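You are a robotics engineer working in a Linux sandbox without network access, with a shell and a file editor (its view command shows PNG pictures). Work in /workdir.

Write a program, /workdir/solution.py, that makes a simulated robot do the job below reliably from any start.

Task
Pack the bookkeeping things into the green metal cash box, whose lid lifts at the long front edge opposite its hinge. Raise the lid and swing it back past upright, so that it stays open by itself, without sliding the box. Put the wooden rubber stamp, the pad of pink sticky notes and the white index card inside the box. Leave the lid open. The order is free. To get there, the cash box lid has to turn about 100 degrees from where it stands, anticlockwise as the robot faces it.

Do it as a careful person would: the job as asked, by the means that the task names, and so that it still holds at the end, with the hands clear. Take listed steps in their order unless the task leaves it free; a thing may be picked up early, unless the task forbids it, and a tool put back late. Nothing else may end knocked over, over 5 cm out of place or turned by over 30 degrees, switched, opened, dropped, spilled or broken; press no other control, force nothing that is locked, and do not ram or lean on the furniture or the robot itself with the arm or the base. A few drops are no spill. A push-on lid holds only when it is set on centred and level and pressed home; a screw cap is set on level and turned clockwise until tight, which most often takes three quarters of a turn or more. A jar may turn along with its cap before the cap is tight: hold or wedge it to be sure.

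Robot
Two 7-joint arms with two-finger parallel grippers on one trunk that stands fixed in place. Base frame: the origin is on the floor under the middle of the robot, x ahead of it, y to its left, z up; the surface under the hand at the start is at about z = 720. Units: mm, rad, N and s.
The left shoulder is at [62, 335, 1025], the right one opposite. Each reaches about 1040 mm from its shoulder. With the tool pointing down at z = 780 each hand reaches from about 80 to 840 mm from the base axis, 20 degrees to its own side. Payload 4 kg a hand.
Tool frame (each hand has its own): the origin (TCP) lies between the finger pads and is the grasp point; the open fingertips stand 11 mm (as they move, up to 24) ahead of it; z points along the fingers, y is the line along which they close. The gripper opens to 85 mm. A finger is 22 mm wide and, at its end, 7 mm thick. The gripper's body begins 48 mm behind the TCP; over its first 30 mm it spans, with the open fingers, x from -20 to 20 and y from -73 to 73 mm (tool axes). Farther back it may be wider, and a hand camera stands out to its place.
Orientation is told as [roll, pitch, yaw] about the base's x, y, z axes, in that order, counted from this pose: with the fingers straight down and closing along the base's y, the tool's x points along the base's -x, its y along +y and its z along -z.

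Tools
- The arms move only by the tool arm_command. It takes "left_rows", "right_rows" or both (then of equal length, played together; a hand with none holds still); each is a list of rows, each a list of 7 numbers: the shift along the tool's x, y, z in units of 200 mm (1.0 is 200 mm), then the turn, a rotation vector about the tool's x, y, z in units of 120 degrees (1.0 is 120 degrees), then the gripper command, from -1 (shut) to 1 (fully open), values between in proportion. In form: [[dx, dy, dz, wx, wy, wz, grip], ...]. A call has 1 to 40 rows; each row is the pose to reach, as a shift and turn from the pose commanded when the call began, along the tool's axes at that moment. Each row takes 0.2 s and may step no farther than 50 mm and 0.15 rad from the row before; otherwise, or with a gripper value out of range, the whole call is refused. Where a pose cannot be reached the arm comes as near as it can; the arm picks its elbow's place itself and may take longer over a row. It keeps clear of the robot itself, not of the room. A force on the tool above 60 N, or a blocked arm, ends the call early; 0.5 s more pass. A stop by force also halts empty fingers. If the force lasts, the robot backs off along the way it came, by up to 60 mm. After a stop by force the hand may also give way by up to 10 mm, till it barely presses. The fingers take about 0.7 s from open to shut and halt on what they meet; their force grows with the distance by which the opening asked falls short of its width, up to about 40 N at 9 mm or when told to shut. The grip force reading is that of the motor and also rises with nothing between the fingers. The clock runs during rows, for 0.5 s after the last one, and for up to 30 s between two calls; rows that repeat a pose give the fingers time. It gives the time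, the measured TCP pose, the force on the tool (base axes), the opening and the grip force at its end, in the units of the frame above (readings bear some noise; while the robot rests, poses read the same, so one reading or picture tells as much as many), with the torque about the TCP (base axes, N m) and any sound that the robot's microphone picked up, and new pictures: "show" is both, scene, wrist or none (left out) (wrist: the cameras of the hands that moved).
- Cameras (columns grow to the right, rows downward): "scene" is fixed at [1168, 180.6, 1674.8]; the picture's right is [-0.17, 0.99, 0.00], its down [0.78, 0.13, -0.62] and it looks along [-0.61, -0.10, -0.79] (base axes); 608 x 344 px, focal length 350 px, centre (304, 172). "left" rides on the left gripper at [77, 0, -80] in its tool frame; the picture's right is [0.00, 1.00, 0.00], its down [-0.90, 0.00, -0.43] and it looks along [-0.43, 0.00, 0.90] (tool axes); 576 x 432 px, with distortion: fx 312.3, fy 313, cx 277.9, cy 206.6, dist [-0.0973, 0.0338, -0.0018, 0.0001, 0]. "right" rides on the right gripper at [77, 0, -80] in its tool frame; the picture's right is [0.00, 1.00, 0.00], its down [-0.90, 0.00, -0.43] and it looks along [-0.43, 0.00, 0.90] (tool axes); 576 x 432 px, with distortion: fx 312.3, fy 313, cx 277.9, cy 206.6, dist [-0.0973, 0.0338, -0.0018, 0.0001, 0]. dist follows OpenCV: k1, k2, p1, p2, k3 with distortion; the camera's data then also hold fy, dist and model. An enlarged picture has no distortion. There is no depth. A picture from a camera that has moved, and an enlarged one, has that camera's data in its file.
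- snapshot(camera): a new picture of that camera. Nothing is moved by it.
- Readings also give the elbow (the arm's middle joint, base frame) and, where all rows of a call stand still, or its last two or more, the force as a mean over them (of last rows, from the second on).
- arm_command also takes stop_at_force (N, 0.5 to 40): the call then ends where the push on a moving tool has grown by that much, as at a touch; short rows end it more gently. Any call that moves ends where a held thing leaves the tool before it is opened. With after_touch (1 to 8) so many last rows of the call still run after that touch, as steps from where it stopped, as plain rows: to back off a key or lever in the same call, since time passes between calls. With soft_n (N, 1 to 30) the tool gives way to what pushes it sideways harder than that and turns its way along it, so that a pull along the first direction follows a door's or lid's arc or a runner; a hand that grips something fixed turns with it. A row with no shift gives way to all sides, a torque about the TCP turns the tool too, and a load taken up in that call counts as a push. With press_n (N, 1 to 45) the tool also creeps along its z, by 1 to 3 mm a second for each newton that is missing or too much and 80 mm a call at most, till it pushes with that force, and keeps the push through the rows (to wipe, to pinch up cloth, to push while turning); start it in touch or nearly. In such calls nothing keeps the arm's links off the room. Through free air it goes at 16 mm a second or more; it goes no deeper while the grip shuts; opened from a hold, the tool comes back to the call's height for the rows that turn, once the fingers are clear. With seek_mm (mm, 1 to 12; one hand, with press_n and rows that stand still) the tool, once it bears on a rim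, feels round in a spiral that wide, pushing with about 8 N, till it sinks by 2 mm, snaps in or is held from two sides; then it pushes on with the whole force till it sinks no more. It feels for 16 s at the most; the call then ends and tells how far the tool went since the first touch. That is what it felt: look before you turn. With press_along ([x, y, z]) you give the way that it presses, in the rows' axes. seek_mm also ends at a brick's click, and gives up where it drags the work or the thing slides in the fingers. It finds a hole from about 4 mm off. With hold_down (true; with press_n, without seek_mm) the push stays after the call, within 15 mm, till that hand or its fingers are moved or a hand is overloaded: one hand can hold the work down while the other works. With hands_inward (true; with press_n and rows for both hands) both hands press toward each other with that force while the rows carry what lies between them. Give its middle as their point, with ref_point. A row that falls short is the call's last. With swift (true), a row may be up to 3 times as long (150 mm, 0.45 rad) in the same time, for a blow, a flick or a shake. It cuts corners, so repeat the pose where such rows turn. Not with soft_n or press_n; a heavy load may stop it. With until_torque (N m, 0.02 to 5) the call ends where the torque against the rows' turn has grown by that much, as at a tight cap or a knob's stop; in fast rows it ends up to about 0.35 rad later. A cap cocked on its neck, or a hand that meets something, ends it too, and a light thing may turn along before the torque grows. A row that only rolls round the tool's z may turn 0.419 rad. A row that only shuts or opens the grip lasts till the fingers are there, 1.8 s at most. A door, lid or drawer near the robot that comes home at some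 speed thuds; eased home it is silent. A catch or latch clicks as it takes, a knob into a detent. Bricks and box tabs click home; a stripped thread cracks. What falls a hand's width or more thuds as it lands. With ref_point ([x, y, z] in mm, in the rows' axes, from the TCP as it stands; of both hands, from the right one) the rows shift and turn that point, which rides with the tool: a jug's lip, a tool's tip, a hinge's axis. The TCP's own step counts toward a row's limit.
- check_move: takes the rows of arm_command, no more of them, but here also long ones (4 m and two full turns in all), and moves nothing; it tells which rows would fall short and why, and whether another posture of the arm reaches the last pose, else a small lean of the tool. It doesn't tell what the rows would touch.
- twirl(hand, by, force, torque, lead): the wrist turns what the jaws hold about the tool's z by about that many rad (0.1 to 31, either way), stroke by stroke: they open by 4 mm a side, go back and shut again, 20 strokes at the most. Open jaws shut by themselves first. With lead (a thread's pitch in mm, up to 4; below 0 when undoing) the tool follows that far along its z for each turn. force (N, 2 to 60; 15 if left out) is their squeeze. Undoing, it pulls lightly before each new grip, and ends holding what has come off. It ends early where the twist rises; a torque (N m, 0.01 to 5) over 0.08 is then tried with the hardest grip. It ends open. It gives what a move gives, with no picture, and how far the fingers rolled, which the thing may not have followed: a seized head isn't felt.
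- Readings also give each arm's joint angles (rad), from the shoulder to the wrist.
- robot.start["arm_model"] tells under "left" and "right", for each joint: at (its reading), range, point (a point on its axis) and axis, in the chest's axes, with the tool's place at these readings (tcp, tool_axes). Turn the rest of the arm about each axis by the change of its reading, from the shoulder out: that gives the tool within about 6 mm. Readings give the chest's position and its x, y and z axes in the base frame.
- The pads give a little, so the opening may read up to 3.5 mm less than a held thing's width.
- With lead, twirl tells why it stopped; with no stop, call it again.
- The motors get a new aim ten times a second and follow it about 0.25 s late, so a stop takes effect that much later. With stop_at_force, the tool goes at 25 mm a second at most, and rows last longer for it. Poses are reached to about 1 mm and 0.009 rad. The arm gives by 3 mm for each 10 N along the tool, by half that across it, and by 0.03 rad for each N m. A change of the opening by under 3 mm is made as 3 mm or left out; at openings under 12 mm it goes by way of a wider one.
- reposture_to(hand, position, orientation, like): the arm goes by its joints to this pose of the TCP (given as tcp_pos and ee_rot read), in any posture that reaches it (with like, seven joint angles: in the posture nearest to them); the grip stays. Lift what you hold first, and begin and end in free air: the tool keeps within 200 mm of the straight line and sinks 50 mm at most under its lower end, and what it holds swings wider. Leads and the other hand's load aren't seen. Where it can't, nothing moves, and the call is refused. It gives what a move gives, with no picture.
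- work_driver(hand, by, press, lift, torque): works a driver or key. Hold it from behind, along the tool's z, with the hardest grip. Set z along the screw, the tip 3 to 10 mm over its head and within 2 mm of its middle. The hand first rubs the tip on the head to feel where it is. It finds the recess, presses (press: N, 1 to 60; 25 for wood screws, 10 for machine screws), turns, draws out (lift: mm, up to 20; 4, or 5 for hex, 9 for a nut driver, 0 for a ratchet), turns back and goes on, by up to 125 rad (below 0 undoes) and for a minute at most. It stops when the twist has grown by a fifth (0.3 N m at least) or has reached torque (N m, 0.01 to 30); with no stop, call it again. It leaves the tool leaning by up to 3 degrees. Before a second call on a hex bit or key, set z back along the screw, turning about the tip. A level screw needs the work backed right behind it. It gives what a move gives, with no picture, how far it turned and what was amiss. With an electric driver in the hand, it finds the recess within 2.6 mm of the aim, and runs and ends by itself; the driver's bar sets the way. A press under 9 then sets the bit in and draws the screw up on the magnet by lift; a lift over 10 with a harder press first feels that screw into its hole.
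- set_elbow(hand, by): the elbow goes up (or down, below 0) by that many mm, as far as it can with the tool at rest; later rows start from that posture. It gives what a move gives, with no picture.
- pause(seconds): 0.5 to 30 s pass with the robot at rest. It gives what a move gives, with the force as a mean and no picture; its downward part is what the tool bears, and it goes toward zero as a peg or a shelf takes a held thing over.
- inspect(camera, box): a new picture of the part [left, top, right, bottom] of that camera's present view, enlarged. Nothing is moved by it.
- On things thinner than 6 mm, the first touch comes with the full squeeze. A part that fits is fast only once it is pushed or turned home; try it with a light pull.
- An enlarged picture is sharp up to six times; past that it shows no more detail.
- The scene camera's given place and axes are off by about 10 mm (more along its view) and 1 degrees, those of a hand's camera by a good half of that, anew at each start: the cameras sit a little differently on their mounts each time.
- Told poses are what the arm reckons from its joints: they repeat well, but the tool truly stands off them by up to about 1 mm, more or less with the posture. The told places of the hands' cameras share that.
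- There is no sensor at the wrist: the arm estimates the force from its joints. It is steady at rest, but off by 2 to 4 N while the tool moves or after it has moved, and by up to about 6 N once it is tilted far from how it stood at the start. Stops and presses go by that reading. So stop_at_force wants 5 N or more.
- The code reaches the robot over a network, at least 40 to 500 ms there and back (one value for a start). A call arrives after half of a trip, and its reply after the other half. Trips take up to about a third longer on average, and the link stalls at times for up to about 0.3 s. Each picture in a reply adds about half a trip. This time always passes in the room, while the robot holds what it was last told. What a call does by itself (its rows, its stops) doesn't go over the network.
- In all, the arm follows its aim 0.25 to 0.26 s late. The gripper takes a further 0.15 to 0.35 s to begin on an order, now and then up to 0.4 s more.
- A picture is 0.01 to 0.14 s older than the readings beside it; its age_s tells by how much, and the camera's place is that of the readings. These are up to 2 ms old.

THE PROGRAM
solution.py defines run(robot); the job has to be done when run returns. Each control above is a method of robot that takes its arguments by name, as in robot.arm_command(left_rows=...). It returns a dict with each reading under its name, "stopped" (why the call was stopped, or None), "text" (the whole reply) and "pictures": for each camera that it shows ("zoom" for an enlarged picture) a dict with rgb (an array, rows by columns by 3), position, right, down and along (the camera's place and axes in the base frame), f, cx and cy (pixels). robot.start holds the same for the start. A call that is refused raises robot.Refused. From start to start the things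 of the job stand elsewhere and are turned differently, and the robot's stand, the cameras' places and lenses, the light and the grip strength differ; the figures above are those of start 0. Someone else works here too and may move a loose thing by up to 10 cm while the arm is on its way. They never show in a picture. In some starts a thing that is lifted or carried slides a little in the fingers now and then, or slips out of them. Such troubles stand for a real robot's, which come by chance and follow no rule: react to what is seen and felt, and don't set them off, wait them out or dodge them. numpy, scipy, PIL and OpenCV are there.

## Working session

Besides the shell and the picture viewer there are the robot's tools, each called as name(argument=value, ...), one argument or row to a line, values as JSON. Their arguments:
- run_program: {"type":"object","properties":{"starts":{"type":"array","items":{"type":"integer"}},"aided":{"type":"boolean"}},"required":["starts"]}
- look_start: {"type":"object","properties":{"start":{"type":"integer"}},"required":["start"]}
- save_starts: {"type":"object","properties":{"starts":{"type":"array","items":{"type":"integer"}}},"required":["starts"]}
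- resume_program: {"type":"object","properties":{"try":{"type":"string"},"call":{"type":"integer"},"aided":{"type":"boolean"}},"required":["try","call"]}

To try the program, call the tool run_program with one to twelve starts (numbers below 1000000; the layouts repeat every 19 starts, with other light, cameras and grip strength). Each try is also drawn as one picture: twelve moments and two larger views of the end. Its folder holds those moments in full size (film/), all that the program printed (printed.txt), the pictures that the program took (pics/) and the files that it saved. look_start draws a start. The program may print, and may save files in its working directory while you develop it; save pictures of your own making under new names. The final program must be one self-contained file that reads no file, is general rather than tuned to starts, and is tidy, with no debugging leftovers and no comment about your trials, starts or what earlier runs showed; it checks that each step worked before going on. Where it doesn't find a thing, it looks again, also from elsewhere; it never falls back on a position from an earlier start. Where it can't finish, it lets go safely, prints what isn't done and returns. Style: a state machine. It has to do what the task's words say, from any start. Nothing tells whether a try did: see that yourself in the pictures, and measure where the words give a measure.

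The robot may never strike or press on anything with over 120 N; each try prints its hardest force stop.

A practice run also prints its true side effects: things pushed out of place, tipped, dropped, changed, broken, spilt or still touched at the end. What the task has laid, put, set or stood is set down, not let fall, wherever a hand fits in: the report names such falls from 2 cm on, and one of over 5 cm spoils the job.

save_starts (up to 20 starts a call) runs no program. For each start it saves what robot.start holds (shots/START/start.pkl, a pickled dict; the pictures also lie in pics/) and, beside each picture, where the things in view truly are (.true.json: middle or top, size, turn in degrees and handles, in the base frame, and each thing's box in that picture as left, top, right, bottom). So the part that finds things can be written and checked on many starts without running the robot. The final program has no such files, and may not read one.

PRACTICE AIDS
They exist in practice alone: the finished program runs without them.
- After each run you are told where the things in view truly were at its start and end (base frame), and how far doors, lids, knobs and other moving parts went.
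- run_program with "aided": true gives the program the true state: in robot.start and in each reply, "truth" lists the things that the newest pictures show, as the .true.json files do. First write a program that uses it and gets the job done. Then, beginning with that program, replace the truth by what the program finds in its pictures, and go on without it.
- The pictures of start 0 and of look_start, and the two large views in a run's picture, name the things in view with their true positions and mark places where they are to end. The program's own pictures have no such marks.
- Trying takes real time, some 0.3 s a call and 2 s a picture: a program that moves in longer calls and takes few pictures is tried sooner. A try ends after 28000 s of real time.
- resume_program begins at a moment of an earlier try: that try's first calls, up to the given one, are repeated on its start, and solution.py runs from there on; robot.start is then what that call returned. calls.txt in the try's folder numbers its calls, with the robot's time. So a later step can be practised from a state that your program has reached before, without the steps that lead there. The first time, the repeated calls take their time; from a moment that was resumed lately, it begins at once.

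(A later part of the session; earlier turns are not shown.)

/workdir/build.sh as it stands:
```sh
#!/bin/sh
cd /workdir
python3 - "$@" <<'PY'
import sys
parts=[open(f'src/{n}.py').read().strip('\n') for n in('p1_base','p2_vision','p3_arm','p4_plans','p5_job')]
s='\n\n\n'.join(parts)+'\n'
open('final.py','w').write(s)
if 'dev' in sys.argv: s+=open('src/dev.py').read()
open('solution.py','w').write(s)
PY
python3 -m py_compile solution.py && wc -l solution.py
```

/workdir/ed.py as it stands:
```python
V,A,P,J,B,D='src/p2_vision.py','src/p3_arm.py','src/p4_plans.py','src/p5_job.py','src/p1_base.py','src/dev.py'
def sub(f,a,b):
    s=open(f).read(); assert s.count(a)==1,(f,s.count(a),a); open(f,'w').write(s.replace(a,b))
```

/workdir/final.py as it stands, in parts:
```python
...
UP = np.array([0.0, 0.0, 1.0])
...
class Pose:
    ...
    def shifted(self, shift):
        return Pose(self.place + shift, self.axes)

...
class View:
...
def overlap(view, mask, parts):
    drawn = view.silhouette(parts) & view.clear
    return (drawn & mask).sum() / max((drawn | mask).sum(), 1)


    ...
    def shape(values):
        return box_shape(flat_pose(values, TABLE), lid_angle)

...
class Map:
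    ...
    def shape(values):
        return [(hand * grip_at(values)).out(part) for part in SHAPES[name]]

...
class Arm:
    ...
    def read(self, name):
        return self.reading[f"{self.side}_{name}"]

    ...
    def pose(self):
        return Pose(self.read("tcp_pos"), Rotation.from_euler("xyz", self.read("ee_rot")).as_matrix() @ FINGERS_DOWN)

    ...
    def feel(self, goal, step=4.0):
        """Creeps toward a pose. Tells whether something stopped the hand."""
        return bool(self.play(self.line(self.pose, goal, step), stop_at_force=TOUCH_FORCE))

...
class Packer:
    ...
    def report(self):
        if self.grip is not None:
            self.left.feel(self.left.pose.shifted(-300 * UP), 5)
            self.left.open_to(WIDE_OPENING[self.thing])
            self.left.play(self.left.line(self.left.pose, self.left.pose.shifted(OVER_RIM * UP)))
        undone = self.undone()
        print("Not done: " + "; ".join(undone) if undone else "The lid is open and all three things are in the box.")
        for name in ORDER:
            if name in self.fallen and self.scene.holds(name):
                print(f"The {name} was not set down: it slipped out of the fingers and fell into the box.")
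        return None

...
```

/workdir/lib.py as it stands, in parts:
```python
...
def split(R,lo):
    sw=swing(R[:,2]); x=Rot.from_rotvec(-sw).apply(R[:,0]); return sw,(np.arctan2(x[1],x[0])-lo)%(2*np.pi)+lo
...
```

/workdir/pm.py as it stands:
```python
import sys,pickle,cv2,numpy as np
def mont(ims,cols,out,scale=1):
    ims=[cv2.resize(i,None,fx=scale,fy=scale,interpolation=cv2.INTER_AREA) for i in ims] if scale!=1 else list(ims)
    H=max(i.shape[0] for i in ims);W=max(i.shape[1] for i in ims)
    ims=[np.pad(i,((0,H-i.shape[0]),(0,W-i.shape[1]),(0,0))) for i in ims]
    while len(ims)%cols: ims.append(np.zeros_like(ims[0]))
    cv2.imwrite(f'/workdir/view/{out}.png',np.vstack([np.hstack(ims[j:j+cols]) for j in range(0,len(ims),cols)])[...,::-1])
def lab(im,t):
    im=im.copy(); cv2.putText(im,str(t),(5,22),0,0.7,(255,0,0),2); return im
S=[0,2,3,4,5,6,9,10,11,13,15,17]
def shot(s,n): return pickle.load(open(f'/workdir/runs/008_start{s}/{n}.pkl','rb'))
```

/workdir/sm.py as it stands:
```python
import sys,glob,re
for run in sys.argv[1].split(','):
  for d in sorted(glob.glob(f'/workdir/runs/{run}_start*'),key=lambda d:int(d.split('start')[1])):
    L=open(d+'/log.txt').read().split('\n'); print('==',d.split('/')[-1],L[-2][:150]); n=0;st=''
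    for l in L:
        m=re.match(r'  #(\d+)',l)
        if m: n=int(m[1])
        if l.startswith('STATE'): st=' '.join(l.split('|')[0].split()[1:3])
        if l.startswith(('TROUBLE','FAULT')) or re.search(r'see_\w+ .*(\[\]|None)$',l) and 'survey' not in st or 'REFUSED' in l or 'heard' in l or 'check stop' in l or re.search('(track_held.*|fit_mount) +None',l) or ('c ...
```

```bash
cd /workdir && python3 - <<'E'
from ed import *
sub(J,'''        if self.grip is not None:
            self.left.feel(self.left.pose.shifted(-300 * UP), 5)
''','''        """Lets go of what is still held, once it rests on something, and tells how far the job has got."""
        if self.grip is not None:
            self.grip = None
            self.left.feel(self.left.pose.shifted(-300 * UP), 5)
''')
E
./build.sh dev; awk 'length>120' final.py; python3 -m pyflakes final.py 2>&1 | head; python3 - <<'E'
import ast,re,collections
src=open('/workdir/final.py').read(); t=ast.parse(src)
words=collections.Counter(re.findall(r'[A-Za-z_]\w*',src))
defs=set()
for n in ast.walk(t):
    if isinstance(n,(ast.FunctionDef,ast.ClassDef)): defs.add(n.name)
    if isinstance(n,ast.Name) and isinstance(n.ctx,ast.Store): defs.add(n.id)
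    if isinstance(n,ast.arg): defs.add(n.arg)
    if isinstance(n,ast.alias): defs.add(n.asname or n.name)
print('once:',[d for d in defs if words[d]<2])
for f in ast.walk(t):
    if isinstance(f,ast.FunctionDef):
        st={n.id for n in ast.walk(f) if isinstance(n,ast.Name) and isinstance(n.ctx,ast.Store)}|{a.arg for a in f.args.args}
        ld={n.id for n in ast.walk(f) if isinstance(n,ast.Name) and isinstance(n.ctx,ast.Load)}
        if st-ld-{'_','self'}: print(f.name,st-ld-{'_','self'})
print(len(src.split('\n')),'lines'); print([l for l in src.split('\n') if '#' in l and '-----' not in l and '# ----' not in l])
E
grep -n -i "truth\|open(\|pickle\|debug\|trial\|start [0-9]" final.py
```

```text
1831 solution.py
python3.13: No module named pyflakes
once: ['__mul__']
1708 lines
['# Each shape is a list of convex parts; its origin is the middle of its underside.', '# The stamp stands, lies on a long side of its block, or lies on an end of it.', '# The box: x runs from its front to its hinge, y along the hinge to the left.', "# How far a held thing may be off: straight down, along the tool's x, y and z, and about its x and y.", "# A way's margins: to what stands on the table, over the table, within the reach, and inside the table's edge."]
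436:        trials = []
442:                trials.append(values)
443:        for values in sorted(trials, key=lambda trial: -overlap(view, blob, shape(trial)))[:3]:
```

```bash
cd /workdir && python3 - <<'E'
from ed import *
sub(V,"        trials = []\n","        placings = []\n")
sub(V,"trials.append(values)","placings.append(values)")
sub(V,"sorted(trials, key=lambda trial: -overlap(view, blob, shape(trial)))","sorted(placings, key=lambda placing: -overlap(view, blob, shape(placing)))")
E
./build.sh dev; awk 'length>120' final.py; rm -rf src_bak3; cp -r src src_bak3
```

```text
1831 solution.py
```

run_program(
  starts=[20140,20141,20142,20143,20144,20145,20146,20147,20148,20149,20150,20151],
  aided=true,
)

```text
start 20140: the program ran to its end; ended at 366 s after 223 calls; force stops 0; side effects: none; picture: runs/047_start20140/film.png
truly, at the start (base frame, mm): cash box lid middle [518.0, -189.0, 796.0], turned to -0.0 degrees (shut 0.0, open 105.0); rubber stamp middle [726.0, 149.0, 759.0], turned -41.0 degrees; sticky notes middle [483.0, 151.0, 725.0], turned -131.0 degrees; index card middle [846.0, 315.0, 721.0], turned 91.0 degrees; cash box middle [520.0, -187.0, 746.0], turned -45.0 degrees
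truly, at the end (base frame, mm): cash box lid middle [612.0, -96.0, 854.0], turned to 105.0 degrees (shut 0.0, open 105.0); rubber stamp middle [433.0, -169.0, 763.0], turned -45.0 degrees; cash box top [520.0, -187.0, 724.0], turned -45.0 degrees; sticky notes middle [516.0, -157.0, 729.0], turned 135.0 degrees; index card middle [550.0, -228.0, 731.0], turned 134.0 degrees; cash box middle [520.0, -187.0, 746.0], turned -45.0 degrees
truly, parts that move: cash box lid turns from 0 (shut) to 105 (open) degrees: -0 at the start, -0 to 105 on the way, 105 at the end
lay_card: stopped in row 15 (left hand): the held thing left the tool; the commanded pose is now the measured one
The lid is open and all three things are in the box.

start 20141: the program ran to its end; ended at 307 s after 172 calls; force stops 0; side effects: none; picture: runs/047_start20141/film.png
truly, at the start (base frame, mm): cash box lid middle [483.0, -224.0, 796.0], turned to -0.0 degrees (shut 0.0, open 105.0); rubber stamp middle [594.0, -33.0, 759.0], turned -6.0 degrees; sticky notes middle [491.0, 153.0, 725.0], turned 40.0 degrees; index card middle [636.0, 152.0, 721.0], turned -52.0 degrees
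truly, at the end (base frame, mm): cash box lid middle [576.0, -131.0, 854.0], turned to 105.0 degrees (shut 0.0, open 105.0); rubber stamp middle [404.0, -203.0, 763.0], turned -45.0 degrees; cash box top [484.0, -223.0, 724.0], turned -45.0 degrees; sticky notes middle [484.0, -193.0, 729.0], turned -135.0 degrees; index card middle [512.0, -252.0, 732.0], turned -47.0 degrees; cash box middle [484.0, -223.0, 746.0], turned -45.0 degrees
truly, parts that move: cash box lid turns from 0 (shut) to 105 (open) degrees: -0 at the start, -0 to 105 on the way, 105 at the end
grasp: the sticky-note pad is not where it was
The lid is open and all three things are in the box.

start 20142: the program ran to its end; ended at 323 s after 202 calls; force stops 0; side effects: none; picture: runs/047_start20142/film.png
truly, at the start (base frame, mm): cash box lid middle [518.0, -260.0, 796.0], turned to -0.0 degrees (shut 0.0, open 105.0); rubber stamp middle [572.0, -101.0, 759.0], turned -137.0 degrees; sticky notes middle [572.0, 151.0, 725.0], turned -73.0 degrees; index card middle [712.0, 271.0, 721.0], turned -43.0 degrees
truly, at the end (base frame, mm): cash box lid middle [612.0, -166.0, 854.0], turned to 105.0 degrees (shut 0.0, open 105.0); rubber stamp middle [436.0, -242.0, 763.0], turned 135.0 degrees; cash box top [520.0, -258.0, 724.0], turned -45.0 degrees; sticky notes middle [506.0, -216.0, 729.0], turned -135.0 degrees; index card middle [550.0, -288.0, 731.0], turned -45.0 degrees; cash box middle [520.0, -258.0, 746.0], turned -45.0 degrees
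truly, parts that move: cash box lid turns from 0 (shut) to 105 (open) degrees: -0 at the start, -0 to 105 on the way, 105 at the end
grasp: the sticky-note pad is not where it was
The lid is open and all three things are in the box.

start 20143: the program ran to its end; ended at 289 s after 150 calls; force stops 0; side effects: none; picture: runs/047_start20143/film.png
truly, at the start (base frame, mm): cash box lid middle [518.0, -189.0, 796.0], turned to -0.0 degrees (shut 0.0, open 105.0); rubber stamp middle [648.0, 11.0, 759.0], turned -39.0 degrees; sticky notes middle [421.0, 64.0, 725.0], turned 20.0 degrees; index card middle [751.0, 205.0, 721.0], turned 115.0 degrees
truly, at the end (base frame, mm): cash box lid middle [612.0, -95.0, 854.0], turned to 105.0 degrees (shut 0.0, open 105.0); rubber stamp middle [434.0, -174.0, 763.0], turned -44.0 degrees; cash box top [520.0, -187.0, 724.0], turned -45.0 degrees; sticky notes middle [519.0, -159.0, 729.0], turned -45.0 degrees; index card middle [549.0, -212.0, 732.0], turned 135.0 degrees; cash box middle [520.0, -187.0, 746.0], turned -45.0 degrees
truly, parts that move: cash box lid turns from 0 (shut) to 105 (open) degrees: -0 at the start, -0 to 105 on the way, 105 at the end
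The lid is open and all three things are in the box.

start 20144: the program ran to its end; ended at 284 s after 156 calls; force stops 0; side effects: none; picture: runs/047_start20144/film.png
truly, at the start (base frame, mm): cash box lid middle [553.0, -154.0, 796.0], turned to -0.0 degrees (shut 0.0, open 105.0); rubber stamp middle [712.0, 234.0, 759.0], turned -169.0 degrees; sticky notes middle [549.0, 141.0, 725.0], turned 33.0 degrees; index card middle [841.0, 306.0, 721.0], turned -110.0 degrees
truly, at the end (base frame, mm): cash box lid middle [647.0, -60.0, 854.0], turned to 105.0 degrees (shut 0.0, open 105.0); rubber stamp middle [472.0, -138.0, 763.0], turned 135.0 degrees; cash box top [555.0, -152.0, 724.0], turned -45.0 degrees; sticky notes middle [557.0, -123.0, 729.0], turned -135.0 degrees; index card middle [608.0, -202.0, 725.0], turned -139.0 degrees; cash box middle [555.0, -152.0, 746.0], turned -45.0 degrees
truly, parts that move: cash box lid turns from 0 (shut) to 105 (open) degrees: -0 at the start, -0 to 105 on the way, 105 at the end
The lid is open and all three things are in the box.

start 20145: the program ran to its end; ended at 335 s after 213 calls; force stops 0; side effects: none; picture: runs/047_start20145/film.png
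truly, at the start (base frame, mm): cash box lid middle [518.0, -189.0, 796.0], turned to -0.0 degrees (shut 0.0, open 105.0); rubber stamp middle [567.0, 228.0, 759.0], turned -156.0 degrees; sticky notes middle [546.0, 7.0, 725.0], turned -95.0 degrees; index card middle [747.0, 331.0, 721.0], turned 102.0 degrees; cash box middle [520.0, -187.0, 746.0], turned -45.0 degrees
truly, at the end (base frame, mm): cash box lid middle [612.0, -96.0, 854.0], turned to 105.0 degrees (shut 0.0, open 105.0); rubber stamp middle [434.0, -173.0, 763.0], turned 135.0 degrees; cash box top [520.0, -187.0, 724.0], turned -45.0 degrees; sticky notes middle [520.0, -160.0, 729.0], turned 135.0 degrees; index card middle [547.0, -211.0, 733.0], turned 123.0 degrees; cash box middle [520.0, -187.0, 746.0], turned -45.0 degrees
truly, parts that move: cash box lid turns from 0 (shut) to 105 (open) degrees: -0 at the start, -0 to 105 on the way, 105 at the end
grasp: the sticky-note pad is not where it was
The lid is open and all three things are in the box.

start 20146: the program ran to its end; ended at 368 s after 231 calls; force stops 0; side effects: none; picture: runs/047_start20146/film.png
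truly, at the start (base frame, mm): cash box lid middle [553.0, -224.0, 796.0], turned to -0.0 degrees (shut 0.0, open 105.0); rubber stamp middle [713.0, 42.0, 759.0], turned -161.0 degrees; sticky notes middle [590.0, 184.0, 725.0], turned -171.0 degrees; index card middle [738.0, 298.0, 721.0], turned 64.0 degrees; cash box middle [555.0, -223.0, 746.0], turned -45.0 degrees
truly, at the end (base frame, mm): cash box lid middle [647.0, -131.0, 854.0], turned to 105.0 degrees (shut 0.0, open 105.0); rubber stamp middle [589.0, -254.0, 742.0], turned -136.0 degrees; cash box top [555.0, -223.0, 724.0], turned -45.0 degrees; sticky notes middle [542.0, -180.0, 729.0], turned -45.0 degrees; index card middle [597.0, -268.0, 725.0], turned 45.0 degrees; cash box middle [555.0, -223.0, 746.0], turned -45.0 degrees
truly, parts that move: cash box lid turns from 0 (shut) to 105 (open) degrees: -0 at the start, -0 to 105 on the way, 105 at the end
set_down: stopped in row 16 (left hand): the held thing left the tool; the commanded pose is now the measured one
set_down: stopped in row 6 (left hand): the held thing left the tool; the commanded pose is now the measured one
The lid is open and all three things are in the box.

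start 20147: the program ran to its end; ended at 338 s after 219 calls; force stops 0; side effects: none; picture: runs/047_start20147/film.png
truly, at the start (base frame, mm): cash box lid middle [483.0, -224.0, 796.0], turned to -0.0 degrees (shut 0.0, open 105.0); rubber stamp middle [705.0, 115.0, 759.0], turned 29.0 degrees; sticky notes middle [468.0, 82.0, 725.0], turned -114.0 degrees; index card middle [610.0, 253.0, 721.0], turned -110.0 degrees
truly, at the end (base frame, mm): cash box lid middle [576.0, -131.0, 854.0], turned to 105.0 degrees (shut 0.0, open 105.0); rubber stamp middle [405.0, -173.0, 763.0], turned 46.0 degrees; cash box top [484.0, -223.0, 724.0], turned -45.0 degrees; sticky notes middle [485.0, -193.0, 729.0], turned 45.0 degrees; index card middle [507.0, -248.0, 733.0], turned -59.0 degrees; cash box middle [484.0, -223.0, 746.0], turned -45.0 degrees
truly, parts that move: cash box lid turns from 0 (shut) to 105 (open) degrees: -0 at the start, -0 to 105 on the way, 105 at the end
grasp: the sticky-note pad is not where it was
set_down: stopped in row 32 (left hand): the held thing left the tool; the commanded pose is now the measured one
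grasp: stopped in row 3 (left hand): the held thing left the tool; the commanded pose is now the measured one
The lid is open and all three things are in the box.

start 20148: the program ran to its end; ended at 442 s after 241 calls; force stops 0; side effects: none; picture: runs/047_start20148/film.png
truly, at the start (base frame, mm): cash box lid middle [518.0, -189.0, 796.0], turned to -0.0 degrees (shut 0.0, open 105.0); rubber stamp middle [658.0, 146.0, 759.0], turned -121.0 degrees; sticky notes middle [561.0, 194.0, 725.0], turned 112.0 degrees; index card middle [763.0, 353.0, 721.0], turned -150.0 degrees
truly, at the end (base frame, mm): cash box lid middle [612.0, -96.0, 854.0], turned to 105.0 degrees (shut 0.0, open 105.0); rubber stamp middle [442.0, -135.0, 763.0], turned -136.0 degrees; cash box top [520.0, -187.0, 724.0], turned -45.0 degrees; sticky notes middle [520.0, -157.0, 729.0], turned -135.0 degrees; index card middle [564.0, -238.0, 725.0], turned -136.0 degrees; cash box middle [520.0, -187.0, 746.0], turned -45.0 degrees
truly, parts that move: cash box lid turns from 0 (shut) to 105 (open) degrees: -0 at the start, -0 to 105 on the way, 105 at the end
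set_down: stopped in row 8 (left hand): the held thing left the tool; the commanded pose is now the measured one
pinch_card: the fingers missed the card
The lid is open and all three things are in the box.

start 20149: the program ran to its end; ended at 256 s after 147 calls; force stops 0; side effects: none; picture: runs/047_start20149/film.png
truly, at the start (base frame, mm): cash box lid middle [518.0, -189.0, 796.0], turned to -0.0 degrees (shut 0.0, open 105.0); rubber stamp middle [647.0, 61.0, 759.0], turned 34.0 degrees; sticky notes middle [348.0, 1.0, 725.0], turned -117.0 degrees; index card middle [728.0, 334.0, 721.0], turned -111.0 degrees
truly, at the end (base frame, mm): cash box lid middle [612.0, -96.0, 854.0], turned to 105.0 degrees (shut 0.0, open 105.0); rubber stamp middle [433.0, -172.0, 763.0], turned -46.0 degrees; cash box top [520.0, -187.0, 724.0], turned -45.0 degrees; sticky notes middle [517.0, -160.0, 729.0], turned -135.0 degrees; index card middle [568.0, -234.0, 725.0], turned -137.0 degrees; cash box middle [520.0, -187.0, 746.0], turned -45.0 degrees
truly, parts that move: cash box lid turns from 0 (shut) to 105 (open) degrees: -0 at the start, -0 to 105 on the way, 105 at the end
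The lid is open and all three things are in the box.

start 20150: the program ran to its end; ended at 305 s after 188 calls; force stops 0; side effects: none; picture: runs/047_start20150/film.png
truly, at the start (base frame, mm): cash box lid middle [518.0, -189.0, 796.0], turned to -0.0 degrees (shut 0.0, open 105.0); rubber stamp middle [630.0, 12.0, 759.0], turned 143.0 degrees; sticky notes middle [637.0, 169.0, 725.0], turned 61.0 degrees; index card middle [704.0, 329.0, 721.0], turned 38.0 degrees
truly, at the end (base frame, mm): cash box lid middle [612.0, -96.0, 854.0], turned to 105.0 degrees (shut 0.0, open 105.0); rubber stamp middle [436.0, -172.0, 763.0], turned 136.0 degrees; cash box top [520.0, -188.0, 724.0], turned -45.0 degrees; sticky notes middle [519.0, -159.0, 729.0], turned -45.0 degrees; index card middle [567.0, -240.0, 725.0], turned 46.0 degrees; cash box middle [520.0, -188.0, 746.0], turned -45.0 degrees
truly, parts that move: cash box lid turns from 0 (shut) to 105 (open) degrees: -0 at the start, -0 to 105 on the way, 105 at the end
The lid is open and all three things are in the box.

start 20151: the program ran to its end; ended at 308 s after 204 calls; force stops 0; side effects: none; picture: runs/047_start20151/film.png
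truly, at the start (base frame, mm): cash box lid middle [518.0, -189.0, 796.0], turned to -0.0 degrees (shut 0.0, open 105.0); rubber stamp middle [564.0, -46.0, 759.0], turned 78.0 degrees; sticky notes middle [414.0, 23.0, 725.0], turned 106.0 degrees; index card middle [647.0, 228.0, 721.0], turned -153.0 degrees
truly, at the end (base frame, mm): cash box lid middle [612.0, -96.0, 854.0], turned to 105.0 degrees (shut 0.0, open 105.0); rubber stamp middle [442.0, -166.0, 763.0], turned 134.0 degrees; cash box top [520.0, -187.0, 724.0], turned -45.0 degrees; sticky notes middle [520.0, -158.0, 729.0], turned 45.0 degrees; index card middle [571.0, -241.0, 725.0], turned -131.0 degrees; cash box middle [520.0, -187.0, 746.0], turned -45.0 degrees
truly, parts that move: cash box lid turns from 0 (shut) to 105 (open) degrees: -0 at the start, -0 to 105 on the way, 105 at the end
grasp: the sticky-note pad is not where it was
The lid is open and all three things are in the box.
```

View /workdir/runs/047_start20146/film.png

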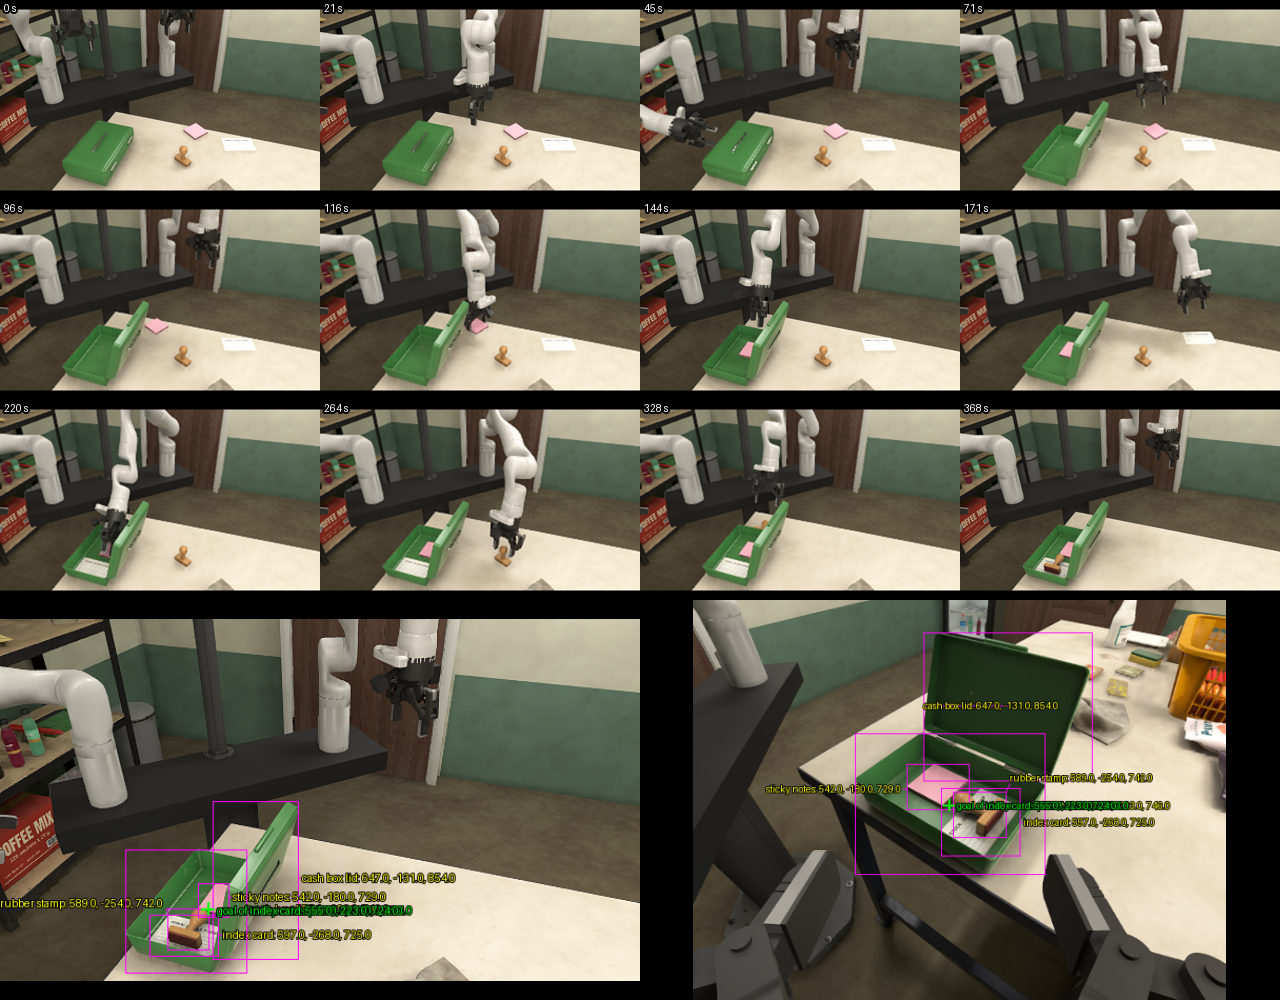

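```bash
cd /workdir && python3 sm.py 047 | cut -c1-130 | grep -v "^==" | grep -v TROUBLE; awk '/STATE locate rubber/{f=1} f' runs/047_start20146/log.txt | sed -e 's/ q \[[^]]*\]//' -e "s/\[('cash box l.*('rubber sta'/stamp/" -e "s/('sticky not.*//" -e 's/|.*//' | grep -v "arm_ l n=[0-9]* t.*w 8[45]" | cut -c1-140 | sed -n 10,62p
```

```text
   64 locate index |  see_sheet index card []
   67 locate index |  see_sheet index card []
   70 locate index |  see_sheet index card []
   77 locate index |  see_table_edge None
   64 locate index |  see_table_edge None
  #151 arm_ l n=1 t 262.2 [711.1, 48.0, 817.4] F [-1.0, -1.6, 1.5] w 60.4 0.0  
  #152 arm_ l n=8 stop_at t 264.5 [713.0, 43.7, 788.1] F [-0.3, -0.2, -0.4] w 60.4 0.0  
  #153 arm_ l n=3 t 266.3 [712.9, 43.6, 788.1] F [-0.6, 0.1, 0.0] w 31.2 40.1  
  #154 snap left stamp, [713.0, 42.0, 759.0], -161.0, 0), 
      track_held rubber stamp [0.5 0.1 0.8 0.6]
  #155 arm_ l n=3 t 268.2 [712.4, 43.8, 804.4] F [0.0, 0.0, 0.9] w 31.2 40.0  
STATE set_down rubber stamp 
      carry rubber stamp len 437 z 57.0 57.0 53.0 inside 82.0 twist [ -67. -132.] cpu 1.2
  #157 arm_ l n=18 t 271.6 [599.9, 119.7, 804.7] F [-0.4, -0.9, 0.2] w 0.0 32.0 stopped in row 6 (left hand): the held thing left the tool; 
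TROUBLE set_down stopped in row 6 (left hand): the held thing left the tool; the commanded pose is now the measured one
STATE recover rubber stamp 
  #158 paus l n=0 t 273.2 [599.8, 119.8, 804.2] F [-0.9, -0.3, -0.3] w 0.0 32.7  
  #159 arm_ l n=3 t 274.9 [599.8, 119.8, 804.2] F [-0.9, -0.2, -0.4] w 16.0 0.1  
  #160 arm_ l n=5 t 276.5 [599.9, 119.8, 894.3] F [-0.7, -1.5, 0.0] w 16.0 0.0  
  #163 snap right stamp, [623.0, 126.0, 736.0], -160.0, 89), 
      track_box  (0.97, array([ 561.6, -215.7,  720. ,   45.2]), 105.0)
STATE check rubber stamp 
  #166 snap left stamp, [623.0, 126.0, 736.0], -160.0, 89), 
      see_solid rubber stamp [(0.93, array([ 639.3,   87.9,  734.5, -160.2]), 0.0)]
  #169 snap left stamp, [623.0, 126.0, 736.0], -160.0, 89), 
      see_solid rubber stamp [(0.88, array([ 638.4,   88.2,  734.5, -160.9]), 0.0)]
STATE locate rubber stamp 
  #170 snap left stamp, [623.0, 126.0, 736.0], -160.0, 89), 
      see_solid rubber stamp [(0.89, array([ 638.6,   88.1,  734.5, -160.6]), 0.0)]
STATE grasp rubber stamp 
  #174 snap left stamp, [623.0, 126.0, 736.0], -160.0, 89), 
      see_solid rubber stamp [(0.88, array([ 638.2,   87.2,  734.5, -160.3]), 0.0)]
  #177 snap left stamp, [623.0, 126.0, 736.0], -160.0, 89), 
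      see_solid rubber stamp [(0.92, array([ 637.7,   86.7,  734.5, -160.5]), 0.0)]
  #178 arm_ l n=3 t 298.7 [612.3, 159.4, 789.7] F [-0.4, 0.5, 0.6] w 60.4 0.1  
  #179 arm_ l n=1 t 299.6 [614.1, 153.2, 776.2] F [0.0, 0.3, 0.6] w 60.4 0.0  
  #180 arm_ l n=8 stop_at t 301.9 [617.7, 141.1, 748.7] F [-0.5, -0.4, 0.7] w 60.4 0.1  
  #181 arm_ l n=3 t 303.7 [617.7, 141.2, 749.1] F [-0.6, -0.5, 1.2] w 31.2 39.8  
  #182 snap left stamp, [623.0, 126.0, 736.0], -160.0, 89), 
      track_held rubber stamp [-0.8 -0.6 -0.8  4.7]
  #183 arm_ l n=3 t 305.6 [617.7, 141.5, 764.6] F [-0.2, -0.5, -1.7] w 31.2 39.8  
STATE set_down rubber stamp 
      carry rubber stamp len 297 z 31.0 31.0 31.0 inside 99.0 twist [-71. -45.] cpu 0.2
  #185 arm_ l n=13 t 309.8 [415.4, -79.9, 765.4] F [0.4, -0.5, 0.1] w 30.4 39.8  
  #186 snap right stamp, [427.0, -90.0, 746.0], -133.0, 72), 
      track_box  (0.97, array([ 561., -216.,  720.,   45.]), 105.0)
  #187 snap left stamp, [427.0, -90.0, 747.0], -133.0, 72), 
      track_held rubber stamp [-1.6 -0.5  3.2 14.3]
  #188 arm_ l n=1 stop_at t 311.8 [416.0, -80.6, 763.8] F [-0.5, -0.5, 5.3] w 30.4 40.2  
  #189 arm_ l n=13 stop_at t 314.6 [416.2, -80.4, 749.2] F [-0.2, -0.3, 1.8] w 30.8 40.2 stopped in row 11 (left hand): the force on the too
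  #190 arm_ l n=3 t 316.5 [415.3, -79.9, 749.4] F [-0.6, -0.4, 0.6] w 60.0 0.1  
  #191 arm_ l n=4 t 317.9 [413.9, -80.2, 816.1] F [-0.1, -0.3, -0.7] w 60.0 0.1  
STATE check rubber stamp 
  #195 snap left stamp, [427.0, -91.0, 736.0], -133.0, 89), 
      see_solid rubber stamp [(0.9, array([ 457.9, -118.4,  734.5, -133.1]), 0.0)]
STATE locate rubber stamp 
  #198 snap left stamp, [427.0, -91.0, 736.0], -133.0, 89), 
      see_solid rubber stamp [(0.9, array([ 457.9, -118.1,  734.5, -133.3]), 0.0)]
```

```bash
cd /workdir && f=$(grep -l "see_sheet index card \[\]" runs/047*/log.txt); echo $f; awk '/STATE locate index/{f=1} f' $f | sed -e 's/ q \[[^]]*\]//' -e "s/\[('cash box l.*('index card'/card/" -e "s/('cash box'.*//" -e 's/|.*//' | cut -c1-160 | head -22; s=$(echo $f | sed -e 's/.*start//' -e 's/\/.*//'); python3 rv.py 3 047:$s:64,67,70
```

```text
runs/047_start20140/log.txt
STATE locate index card 
  #64 snap scene card, [846.0, 315.0, 721.0], 91.0, 0), 
      see_sheet index card []
  #66 arm_ l n=7 t 88.7 [446.8, -105.2, 956.7] F [-0.4, 0.0, -0.7] w 84.8 0.0  
  #67 snap left card, [846.0, 315.0, 721.0], 91.0, 0), 
      see_sheet index card []
  #69 arm_ l n=8 t 92.3 [430.7, 114.2, 957.6] F [-0.4, 1.2, 0.1] w 85.3 0.0  
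  #70 snap left card, [846.0, 315.0, 721.0], 91.0, 0), 
      see_sheet index card []
  #72 arm_ l n=7 t 95.8 [598.9, 187.3, 958.0] F [-1.1, -0.3, -0.9] w 84.8 0.0  
  #73 snap left card, [846.0, 315.0, 721.0], 91.0, 0), 
      see_sheet index card [(1.0, array([838.8, 313.1, 720. ,  90.8]), 1.0)]
  #75 arm_ l n=9 t 99.6 [786.1, 315.1, 840.3] F [-2.6, 2.2, 1.4] w 85.3 0.1  
  #76 arm_ l n=1 t 100.4 [785.2, 314.2, 838.7] F [0.0, 0.8, -1.5] w 84.8 0.0  
  #77 snap left card, [846.0, 315.0, 721.0], 91.0, 0), 
      see_sheet index card [(1.0, array([843.2, 314. , 720. ,  90.9]), 1.0)]
      see_table_edge  None
STATE slide_card index card 
  #79 arm_ l n=3 t 102.9 [855.3, 301.4, 799.6] F [-0.4, -0.2, 1.0] w 85.3 0.0  
  #80 snap left card, [846.0, 315.0, 721.0], 91.0, 0), 
      see_sheet index card [(0.92, array([844.4, 314.2, 720. ,  90.8]), 1.0)]
  #81 arm_ l n=3 t 105.6 [855.5, 301.0, 799.7] F [-1.3, -0.4, 0.8] w 16.0 0.0  
```

View /workdir/view/a.png

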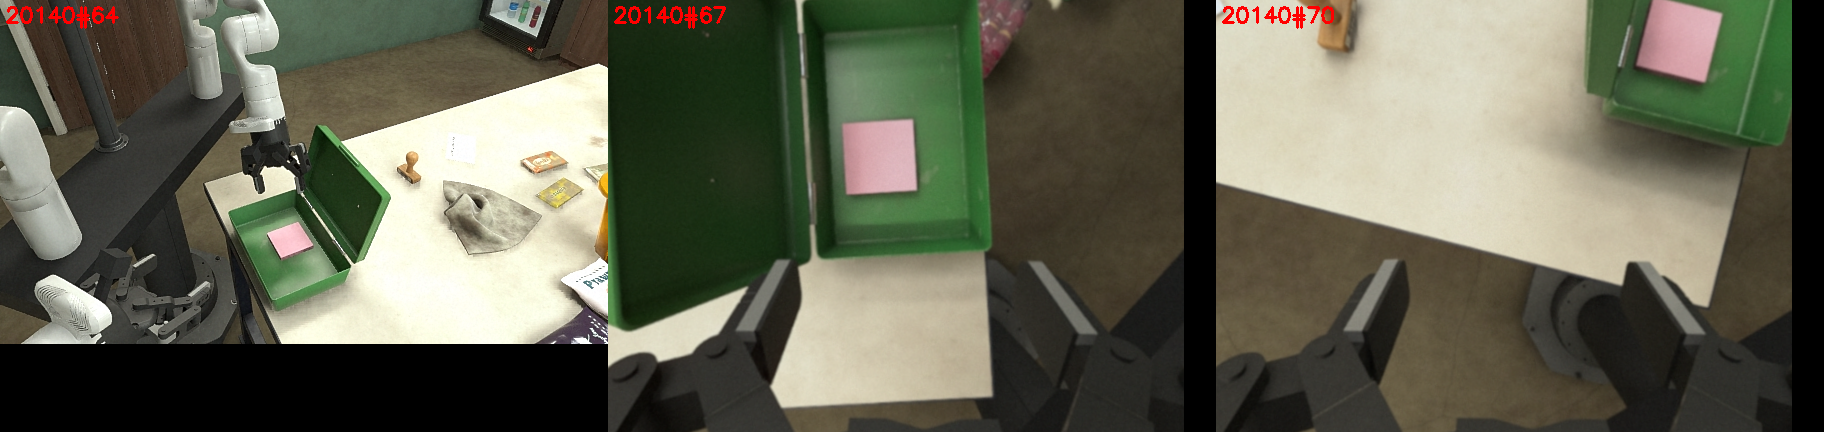

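run_program(
  starts=[30152,30153,30154,30155,30156,30157,30158,30159,30160,30161,30162,30163],
  aided=true,
)

```text
start 30152: the program ran to its end; ended at 435 s after 220 calls; force stops 0; side effects: none; picture: runs/048_start30152/film.png
truly, at the start (base frame, mm): cash box lid middle [518.0, -189.0, 796.0], turned to -0.0 degrees (shut 0.0, open 105.0); rubber stamp middle [607.0, 30.0, 759.0], turned -99.0 degrees; sticky notes middle [448.0, 37.0, 725.0], turned -44.0 degrees; index card middle [745.0, 218.0, 721.0], turned -28.0 degrees
truly, at the end (base frame, mm): cash box lid middle [612.0, -96.0, 854.0], turned to 105.0 degrees (shut 0.0, open 105.0); rubber stamp middle [434.0, -174.0, 763.0], turned -46.0 degrees; cash box top [520.0, -187.0, 724.0], turned -45.0 degrees; sticky notes middle [521.0, -159.0, 729.0], turned 135.0 degrees; index card middle [547.0, -219.0, 732.0], turned -46.0 degrees; cash box middle [520.0, -187.0, 746.0], turned -45.0 degrees
truly, parts that move: cash box lid turns from 0 (shut) to 105 (open) degrees: -0 at the start, -0 to 105 on the way, 105 at the end
The lid is open and all three things are in the box.

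start 30153: the program ran to its end; ended at 263 s after 165 calls; force stops 0; side effects: none; picture: runs/048_start30153/film.png
truly, at the start (base frame, mm): cash box lid middle [518.0, -189.0, 796.0], turned to -0.0 degrees (shut 0.0, open 105.0); rubber stamp middle [726.0, 149.0, 759.0], turned -41.0 degrees; sticky notes middle [483.0, 151.0, 725.0], turned -131.0 degrees; index card middle [846.0, 315.0, 721.0], turned 91.0 degrees; cash box middle [520.0, -187.0, 746.0], turned -45.0 degrees
truly, at the end (base frame, mm): cash box lid middle [612.0, -96.0, 854.0], turned to 105.0 degrees (shut 0.0, open 105.0); rubber stamp middle [433.0, -172.0, 763.0], turned -45.0 degrees; cash box top [520.0, -187.0, 724.0], turned -45.0 degrees; sticky notes middle [520.0, -156.0, 729.0], turned 135.0 degrees; index card middle [549.0, -202.0, 733.0], turned 106.0 degrees; cash box middle [520.0, -187.0, 746.0], turned -45.0 degrees
truly, parts that move: cash box lid turns from 0 (shut) to 105 (open) degrees: -0 at the start, -0 to 105 on the way, 105 at the end
The lid is open and all three things are in the box.

start 30154: the program ran to its end; ended at 259 s after 152 calls; force stops 0; side effects: none; picture: runs/048_start30154/film.png
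truly, at the start (base frame, mm): cash box lid middle [483.0, -224.0, 796.0], turned to -0.0 degrees (shut 0.0, open 105.0); rubber stamp middle [594.0, -33.0, 759.0], turned -6.0 degrees; sticky notes middle [491.0, 153.0, 725.0], turned 39.0 degrees; index card middle [636.0, 152.0, 721.0], turned -52.0 degrees; cash box middle [484.0, -223.0, 746.0], turned -45.0 degrees
truly, at the end (base frame, mm): cash box lid middle [576.0, -131.0, 854.0], turned to 105.0 degrees (shut 0.0, open 105.0); rubber stamp middle [403.0, -201.0, 763.0], turned -45.0 degrees; cash box top [484.0, -223.0, 724.0], turned -45.0 degrees; sticky notes middle [484.0, -193.0, 729.0], turned -46.0 degrees; index card middle [513.0, -252.0, 732.0], turned -47.0 degrees; cash box middle [484.0, -223.0, 746.0], turned -45.0 degrees
truly, parts that move: cash box lid turns from 0 (shut) to 105 (open) degrees: -0 at the start, -0 to 105 on the way, 105 at the end
The lid is open and all three things are in the box.

start 30155: the program ran to its end; ended at 477 s after 244 calls; force stops 0; side effects: sticky notes was let fall 3 cm into its place; picture: runs/048_start30155/film.png
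truly, at the start (base frame, mm): cash box lid middle [518.0, -260.0, 796.0], turned to -0.0 degrees (shut 0.0, open 105.0); rubber stamp middle [572.0, -101.0, 759.0], turned -137.0 degrees; sticky notes middle [572.0, 150.0, 725.0], turned -73.0 degrees; index card middle [712.0, 271.0, 721.0], turned -43.0 degrees; cash box middle [520.0, -258.0, 746.0], turned -45.0 degrees
truly, at the end (base frame, mm): cash box lid middle [612.0, -166.0, 854.0], turned to 105.0 degrees (shut 0.0, open 105.0); rubber stamp middle [436.0, -243.0, 763.0], turned 135.0 degrees; cash box top [520.0, -258.0, 724.0], turned -45.0 degrees; sticky notes middle [475.0, -193.0, 729.0], turned 45.0 degrees; index card middle [550.0, -296.0, 725.0], turned -47.0 degrees; cash box middle [520.0, -258.0, 746.0], turned -45.0 degrees
truly, parts that move: cash box lid turns from 0 (shut) to 105 (open) degrees: -0 at the start, -0 to 105 on the way, 105 at the end
set_down: stopped in row 19 (left hand): the held thing left the tool; the commanded pose is now the measured one
set_down: stopped in row 9 (left hand): the held thing left the tool; the commanded pose is now the measured one
lay_card: stopped in row 9 (left hand): the held thing left the tool; the commanded pose is now the measured one
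The lid is open and all three things are in the box.
The sticky-note pad was not set down: it slipped out of the fingers and fell into the box.

start 30156: the program ran to its end; ended at 262 s after 154 calls; force stops 0; side effects: none; picture: runs/048_start30156/film.png
truly, at the start (base frame, mm): cash box lid middle [518.0, -189.0, 796.0], turned to -0.0 degrees (shut 0.0, open 105.0); rubber stamp middle [648.0, 11.0, 759.0], turned -39.0 degrees; sticky notes middle [421.0, 64.0, 725.0], turned 20.0 degrees; index card middle [751.0, 205.0, 721.0], turned 115.0 degrees; cash box middle [520.0, -187.0, 746.0], turned -45.0 degrees
truly, at the end (base frame, mm): cash box lid middle [612.0, -95.0, 854.0], turned to 105.0 degrees (shut 0.0, open 105.0); rubber stamp middle [433.0, -173.0, 763.0], turned -44.0 degrees; cash box top [520.0, -187.0, 724.0], turned -45.0 degrees; sticky notes middle [519.0, -158.0, 729.0], turned -44.0 degrees; index card middle [543.0, -218.0, 732.0], turned 135.0 degrees; cash box middle [520.0, -187.0, 746.0], turned -45.0 degrees
truly, parts that move: cash box lid turns from 0 (shut) to 105 (open) degrees: -0 at the start, -0 to 105 on the way, 105 at the end
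The lid is open and all three things are in the box.

start 30157: the program ran to its end; ended at 307 s after 166 calls; force stops 0; side effects: none; picture: runs/048_start30157/film.png
truly, at the start (base frame, mm): cash box lid middle [553.0, -154.0, 796.0], turned to -0.0 degrees (shut 0.0, open 105.0); rubber stamp middle [712.0, 234.0, 759.0], turned -169.0 degrees; sticky notes middle [549.0, 141.0, 725.0], turned 33.0 degrees; index card middle [841.0, 306.0, 721.0], turned -110.0 degrees; cash box middle [555.0, -152.0, 746.0], turned -45.0 degrees
truly, at the end (base frame, mm): cash box lid middle [647.0, -60.0, 854.0], turned to 105.0 degrees (shut 0.0, open 105.0); rubber stamp middle [470.0, -137.0, 763.0], turned 135.0 degrees; cash box top [555.0, -152.0, 724.0], turned -45.0 degrees; sticky notes middle [555.0, -123.0, 729.0], turned -135.0 degrees; index card middle [610.0, -201.0, 725.0], turned -138.0 degrees; cash box middle [555.0, -152.0, 746.0], turned -45.0 degrees
truly, parts that move: cash box lid turns from 0 (shut) to 105 (open) degrees: -0 at the start, -0 to 105 on the way, 105 at the end
The lid is open and all three things are in the box.

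start 30158: the program ran to its end; ended at 308 s after 198 calls; force stops 0; side effects: none; picture: runs/048_start30158/film.png
truly, at the start (base frame, mm): cash box lid middle [518.0, -189.0, 796.0], turned to -0.0 degrees (shut 0.0, open 105.0); rubber stamp middle [567.0, 228.0, 759.0], turned -156.0 degrees; sticky notes middle [546.0, 7.0, 725.0], turned -95.0 degrees; index card middle [747.0, 331.0, 721.0], turned 102.0 degrees; cash box middle [520.0, -187.0, 746.0], turned -45.0 degrees
truly, at the end (base frame, mm): cash box lid middle [612.0, -96.0, 854.0], turned to 105.0 degrees (shut 0.0, open 105.0); rubber stamp middle [444.0, -168.0, 763.0], turned 135.0 degrees; cash box top [520.0, -187.0, 724.0], turned -45.0 degrees; sticky notes middle [521.0, -160.0, 729.0], turned 135.0 degrees; index card middle [549.0, -216.0, 732.0], turned 129.0 degrees; cash box middle [520.0, -187.0, 746.0], turned -45.0 degrees
truly, parts that move: cash box lid turns from 0 (shut) to 105 (open) degrees: -0 at the start, -0 to 105 on the way, 105 at the end
grasp: the fingers did not close on the sticky-note pad
The lid is open and all three things are in the box.

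start 30159: the program ran to its end; ended at 358 s after 210 calls; force stops 0; side effects: none; picture: runs/048_start30159/film.png
truly, at the start (base frame, mm): cash box lid middle [553.0, -224.0, 796.0], turned to -0.0 degrees (shut 0.0, open 105.0); rubber stamp middle [713.0, 42.0, 759.0], turned -161.0 degrees; sticky notes middle [590.0, 184.0, 725.0], turned -171.0 degrees; index card middle [738.0, 298.0, 721.0], turned 64.0 degrees
truly, at the end (base frame, mm): cash box lid middle [647.0, -131.0, 854.0], turned to 105.0 degrees (shut 0.0, open 105.0); rubber stamp middle [597.0, -264.0, 742.0], turned -135.0 degrees; cash box top [555.0, -223.0, 724.0], turned -45.0 degrees; sticky notes middle [548.0, -187.0, 729.0], turned 45.0 degrees; index card middle [605.0, -271.0, 725.0], turned 42.0 degrees; cash box middle [555.0, -223.0, 746.0], turned -45.0 degrees
truly, parts that move: cash box lid turns from 0 (shut) to 105 (open) degrees: -0 at the start, -0 to 105 on the way, 105 at the end
set_down: stopped in row 8 (left hand): the held thing left the tool; the commanded pose is now the measured one
The lid is open and all three things are in the box.

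start 30160: the program ran to its end; ended at 280 s after 173 calls; force stops 0; side effects: none; picture: runs/048_start30160/film.png
truly, at the start (base frame, mm): cash box lid middle [483.0, -224.0, 796.0], turned to -0.0 degrees (shut 0.0, open 105.0); rubber stamp middle [705.0, 115.0, 759.0], turned 29.0 degrees; sticky notes middle [468.0, 82.0, 725.0], turned -115.0 degrees; index card middle [610.0, 253.0, 721.0], turned -110.0 degrees; cash box middle [484.0, -223.0, 746.0], turned -45.0 degrees
truly, at the end (base frame, mm): cash box lid middle [576.0, -131.0, 854.0], turned to 105.0 degrees (shut 0.0, open 105.0); rubber stamp middle [405.0, -173.0, 763.0], turned 46.0 degrees; cash box top [484.0, -223.0, 724.0], turned -45.0 degrees; sticky notes middle [483.0, -194.0, 729.0], turned 135.0 degrees; index card middle [506.0, -250.0, 733.0], turned -59.0 degrees; cash box middle [484.0, -223.0, 746.0], turned -45.0 degrees
truly, parts that move: cash box lid turns from 0 (shut) to 105 (open) degrees: -0 at the start, -0 to 105 on the way, 105 at the end
The lid is open and all three things are in the box.

start 30161: the program ran to its end; ended at 290 s after 173 calls; force stops 0; side effects: none; picture: runs/048_start30161/film.png
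truly, at the start (base frame, mm): cash box lid middle [518.0, -189.0, 796.0], turned to -0.0 degrees (shut 0.0, open 105.0); rubber stamp middle [658.0, 146.0, 759.0], turned -121.0 degrees; sticky notes middle [561.0, 194.0, 725.0], turned 112.0 degrees; index card middle [763.0, 353.0, 721.0], turned -150.0 degrees
truly, at the end (base frame, mm): cash box lid middle [612.0, -96.0, 854.0], turned to 105.0 degrees (shut 0.0, open 105.0); rubber stamp middle [440.0, -136.0, 763.0], turned -136.0 degrees; cash box top [520.0, -187.0, 724.0], turned -45.0 degrees; sticky notes middle [520.0, -158.0, 729.0], turned -45.0 degrees; index card middle [550.0, -224.0, 731.0], turned -149.0 degrees; cash box middle [520.0, -187.0, 746.0], turned -45.0 degrees
truly, parts that move: cash box lid turns from 0 (shut) to 105 (open) degrees: -0 at the start, -0 to 105 on the way, 105 at the end
The lid is open and all three things are in the box.

start 30162: the program ran to its end; ended at 252 s after 150 calls; force stops 0; side effects: none; picture: runs/048_start30162/film.png
truly, at the start (base frame, mm): cash box lid middle [518.0, -189.0, 796.0], turned to -0.0 degrees (shut 0.0, open 105.0); rubber stamp middle [647.0, 61.0, 759.0], turned 34.0 degrees; sticky notes middle [348.0, 1.0, 725.0], turned -117.0 degrees; index card middle [728.0, 334.0, 721.0], turned -111.0 degrees
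truly, at the end (base frame, mm): cash box lid middle [612.0, -96.0, 854.0], turned to 105.0 degrees (shut 0.0, open 105.0); rubber stamp middle [440.0, -150.0, 763.0], turned 46.0 degrees; cash box top [520.0, -187.0, 724.0], turned -45.0 degrees; sticky notes middle [519.0, -157.0, 729.0], turned -135.0 degrees; index card middle [566.0, -230.0, 725.0], turned -135.0 degrees; cash box middle [520.0, -187.0, 746.0], turned -45.0 degrees
truly, parts that move: cash box lid turns from 0 (shut) to 105 (open) degrees: -0 at the start, -0 to 105 on the way, 105 at the end
The lid is open and all three things are in the box.

start 30163: the program ran to its end; ended at 454 s after 240 calls; force stops 0; side effects: none; picture: runs/048_start30163/film.png
truly, at the start (base frame, mm): cash box lid middle [518.0, -189.0, 796.0], turned to -0.0 degrees (shut 0.0, open 105.0); rubber stamp middle [630.0, 12.0, 759.0], turned 143.0 degrees; sticky notes middle [637.0, 169.0, 725.0], turned 61.0 degrees; index card middle [704.0, 329.0, 721.0], turned 38.0 degrees; cash box middle [520.0, -187.0, 746.0], turned -45.0 degrees
truly, at the end (base frame, mm): cash box lid middle [612.0, -96.0, 854.0], turned to 105.0 degrees (shut 0.0, open 105.0); rubber stamp middle [434.0, -173.0, 763.0], turned 136.0 degrees; cash box top [520.0, -187.0, 724.0], turned -45.0 degrees; sticky notes middle [520.0, -158.0, 729.0], turned -45.0 degrees; index card middle [563.0, -238.0, 725.0], turned 45.0 degrees; cash box middle [520.0, -187.0, 746.0], turned -45.0 degrees
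truly, parts that move: cash box lid turns from 0 (shut) to 105 (open) degrees: -0 at the start, -0 to 105 on the way, 105 at the end
lay_card: stopped in row 4 (left hand): the held thing left the tool; the commanded pose is now the measured one
The lid is open and all three things are in the box.
```

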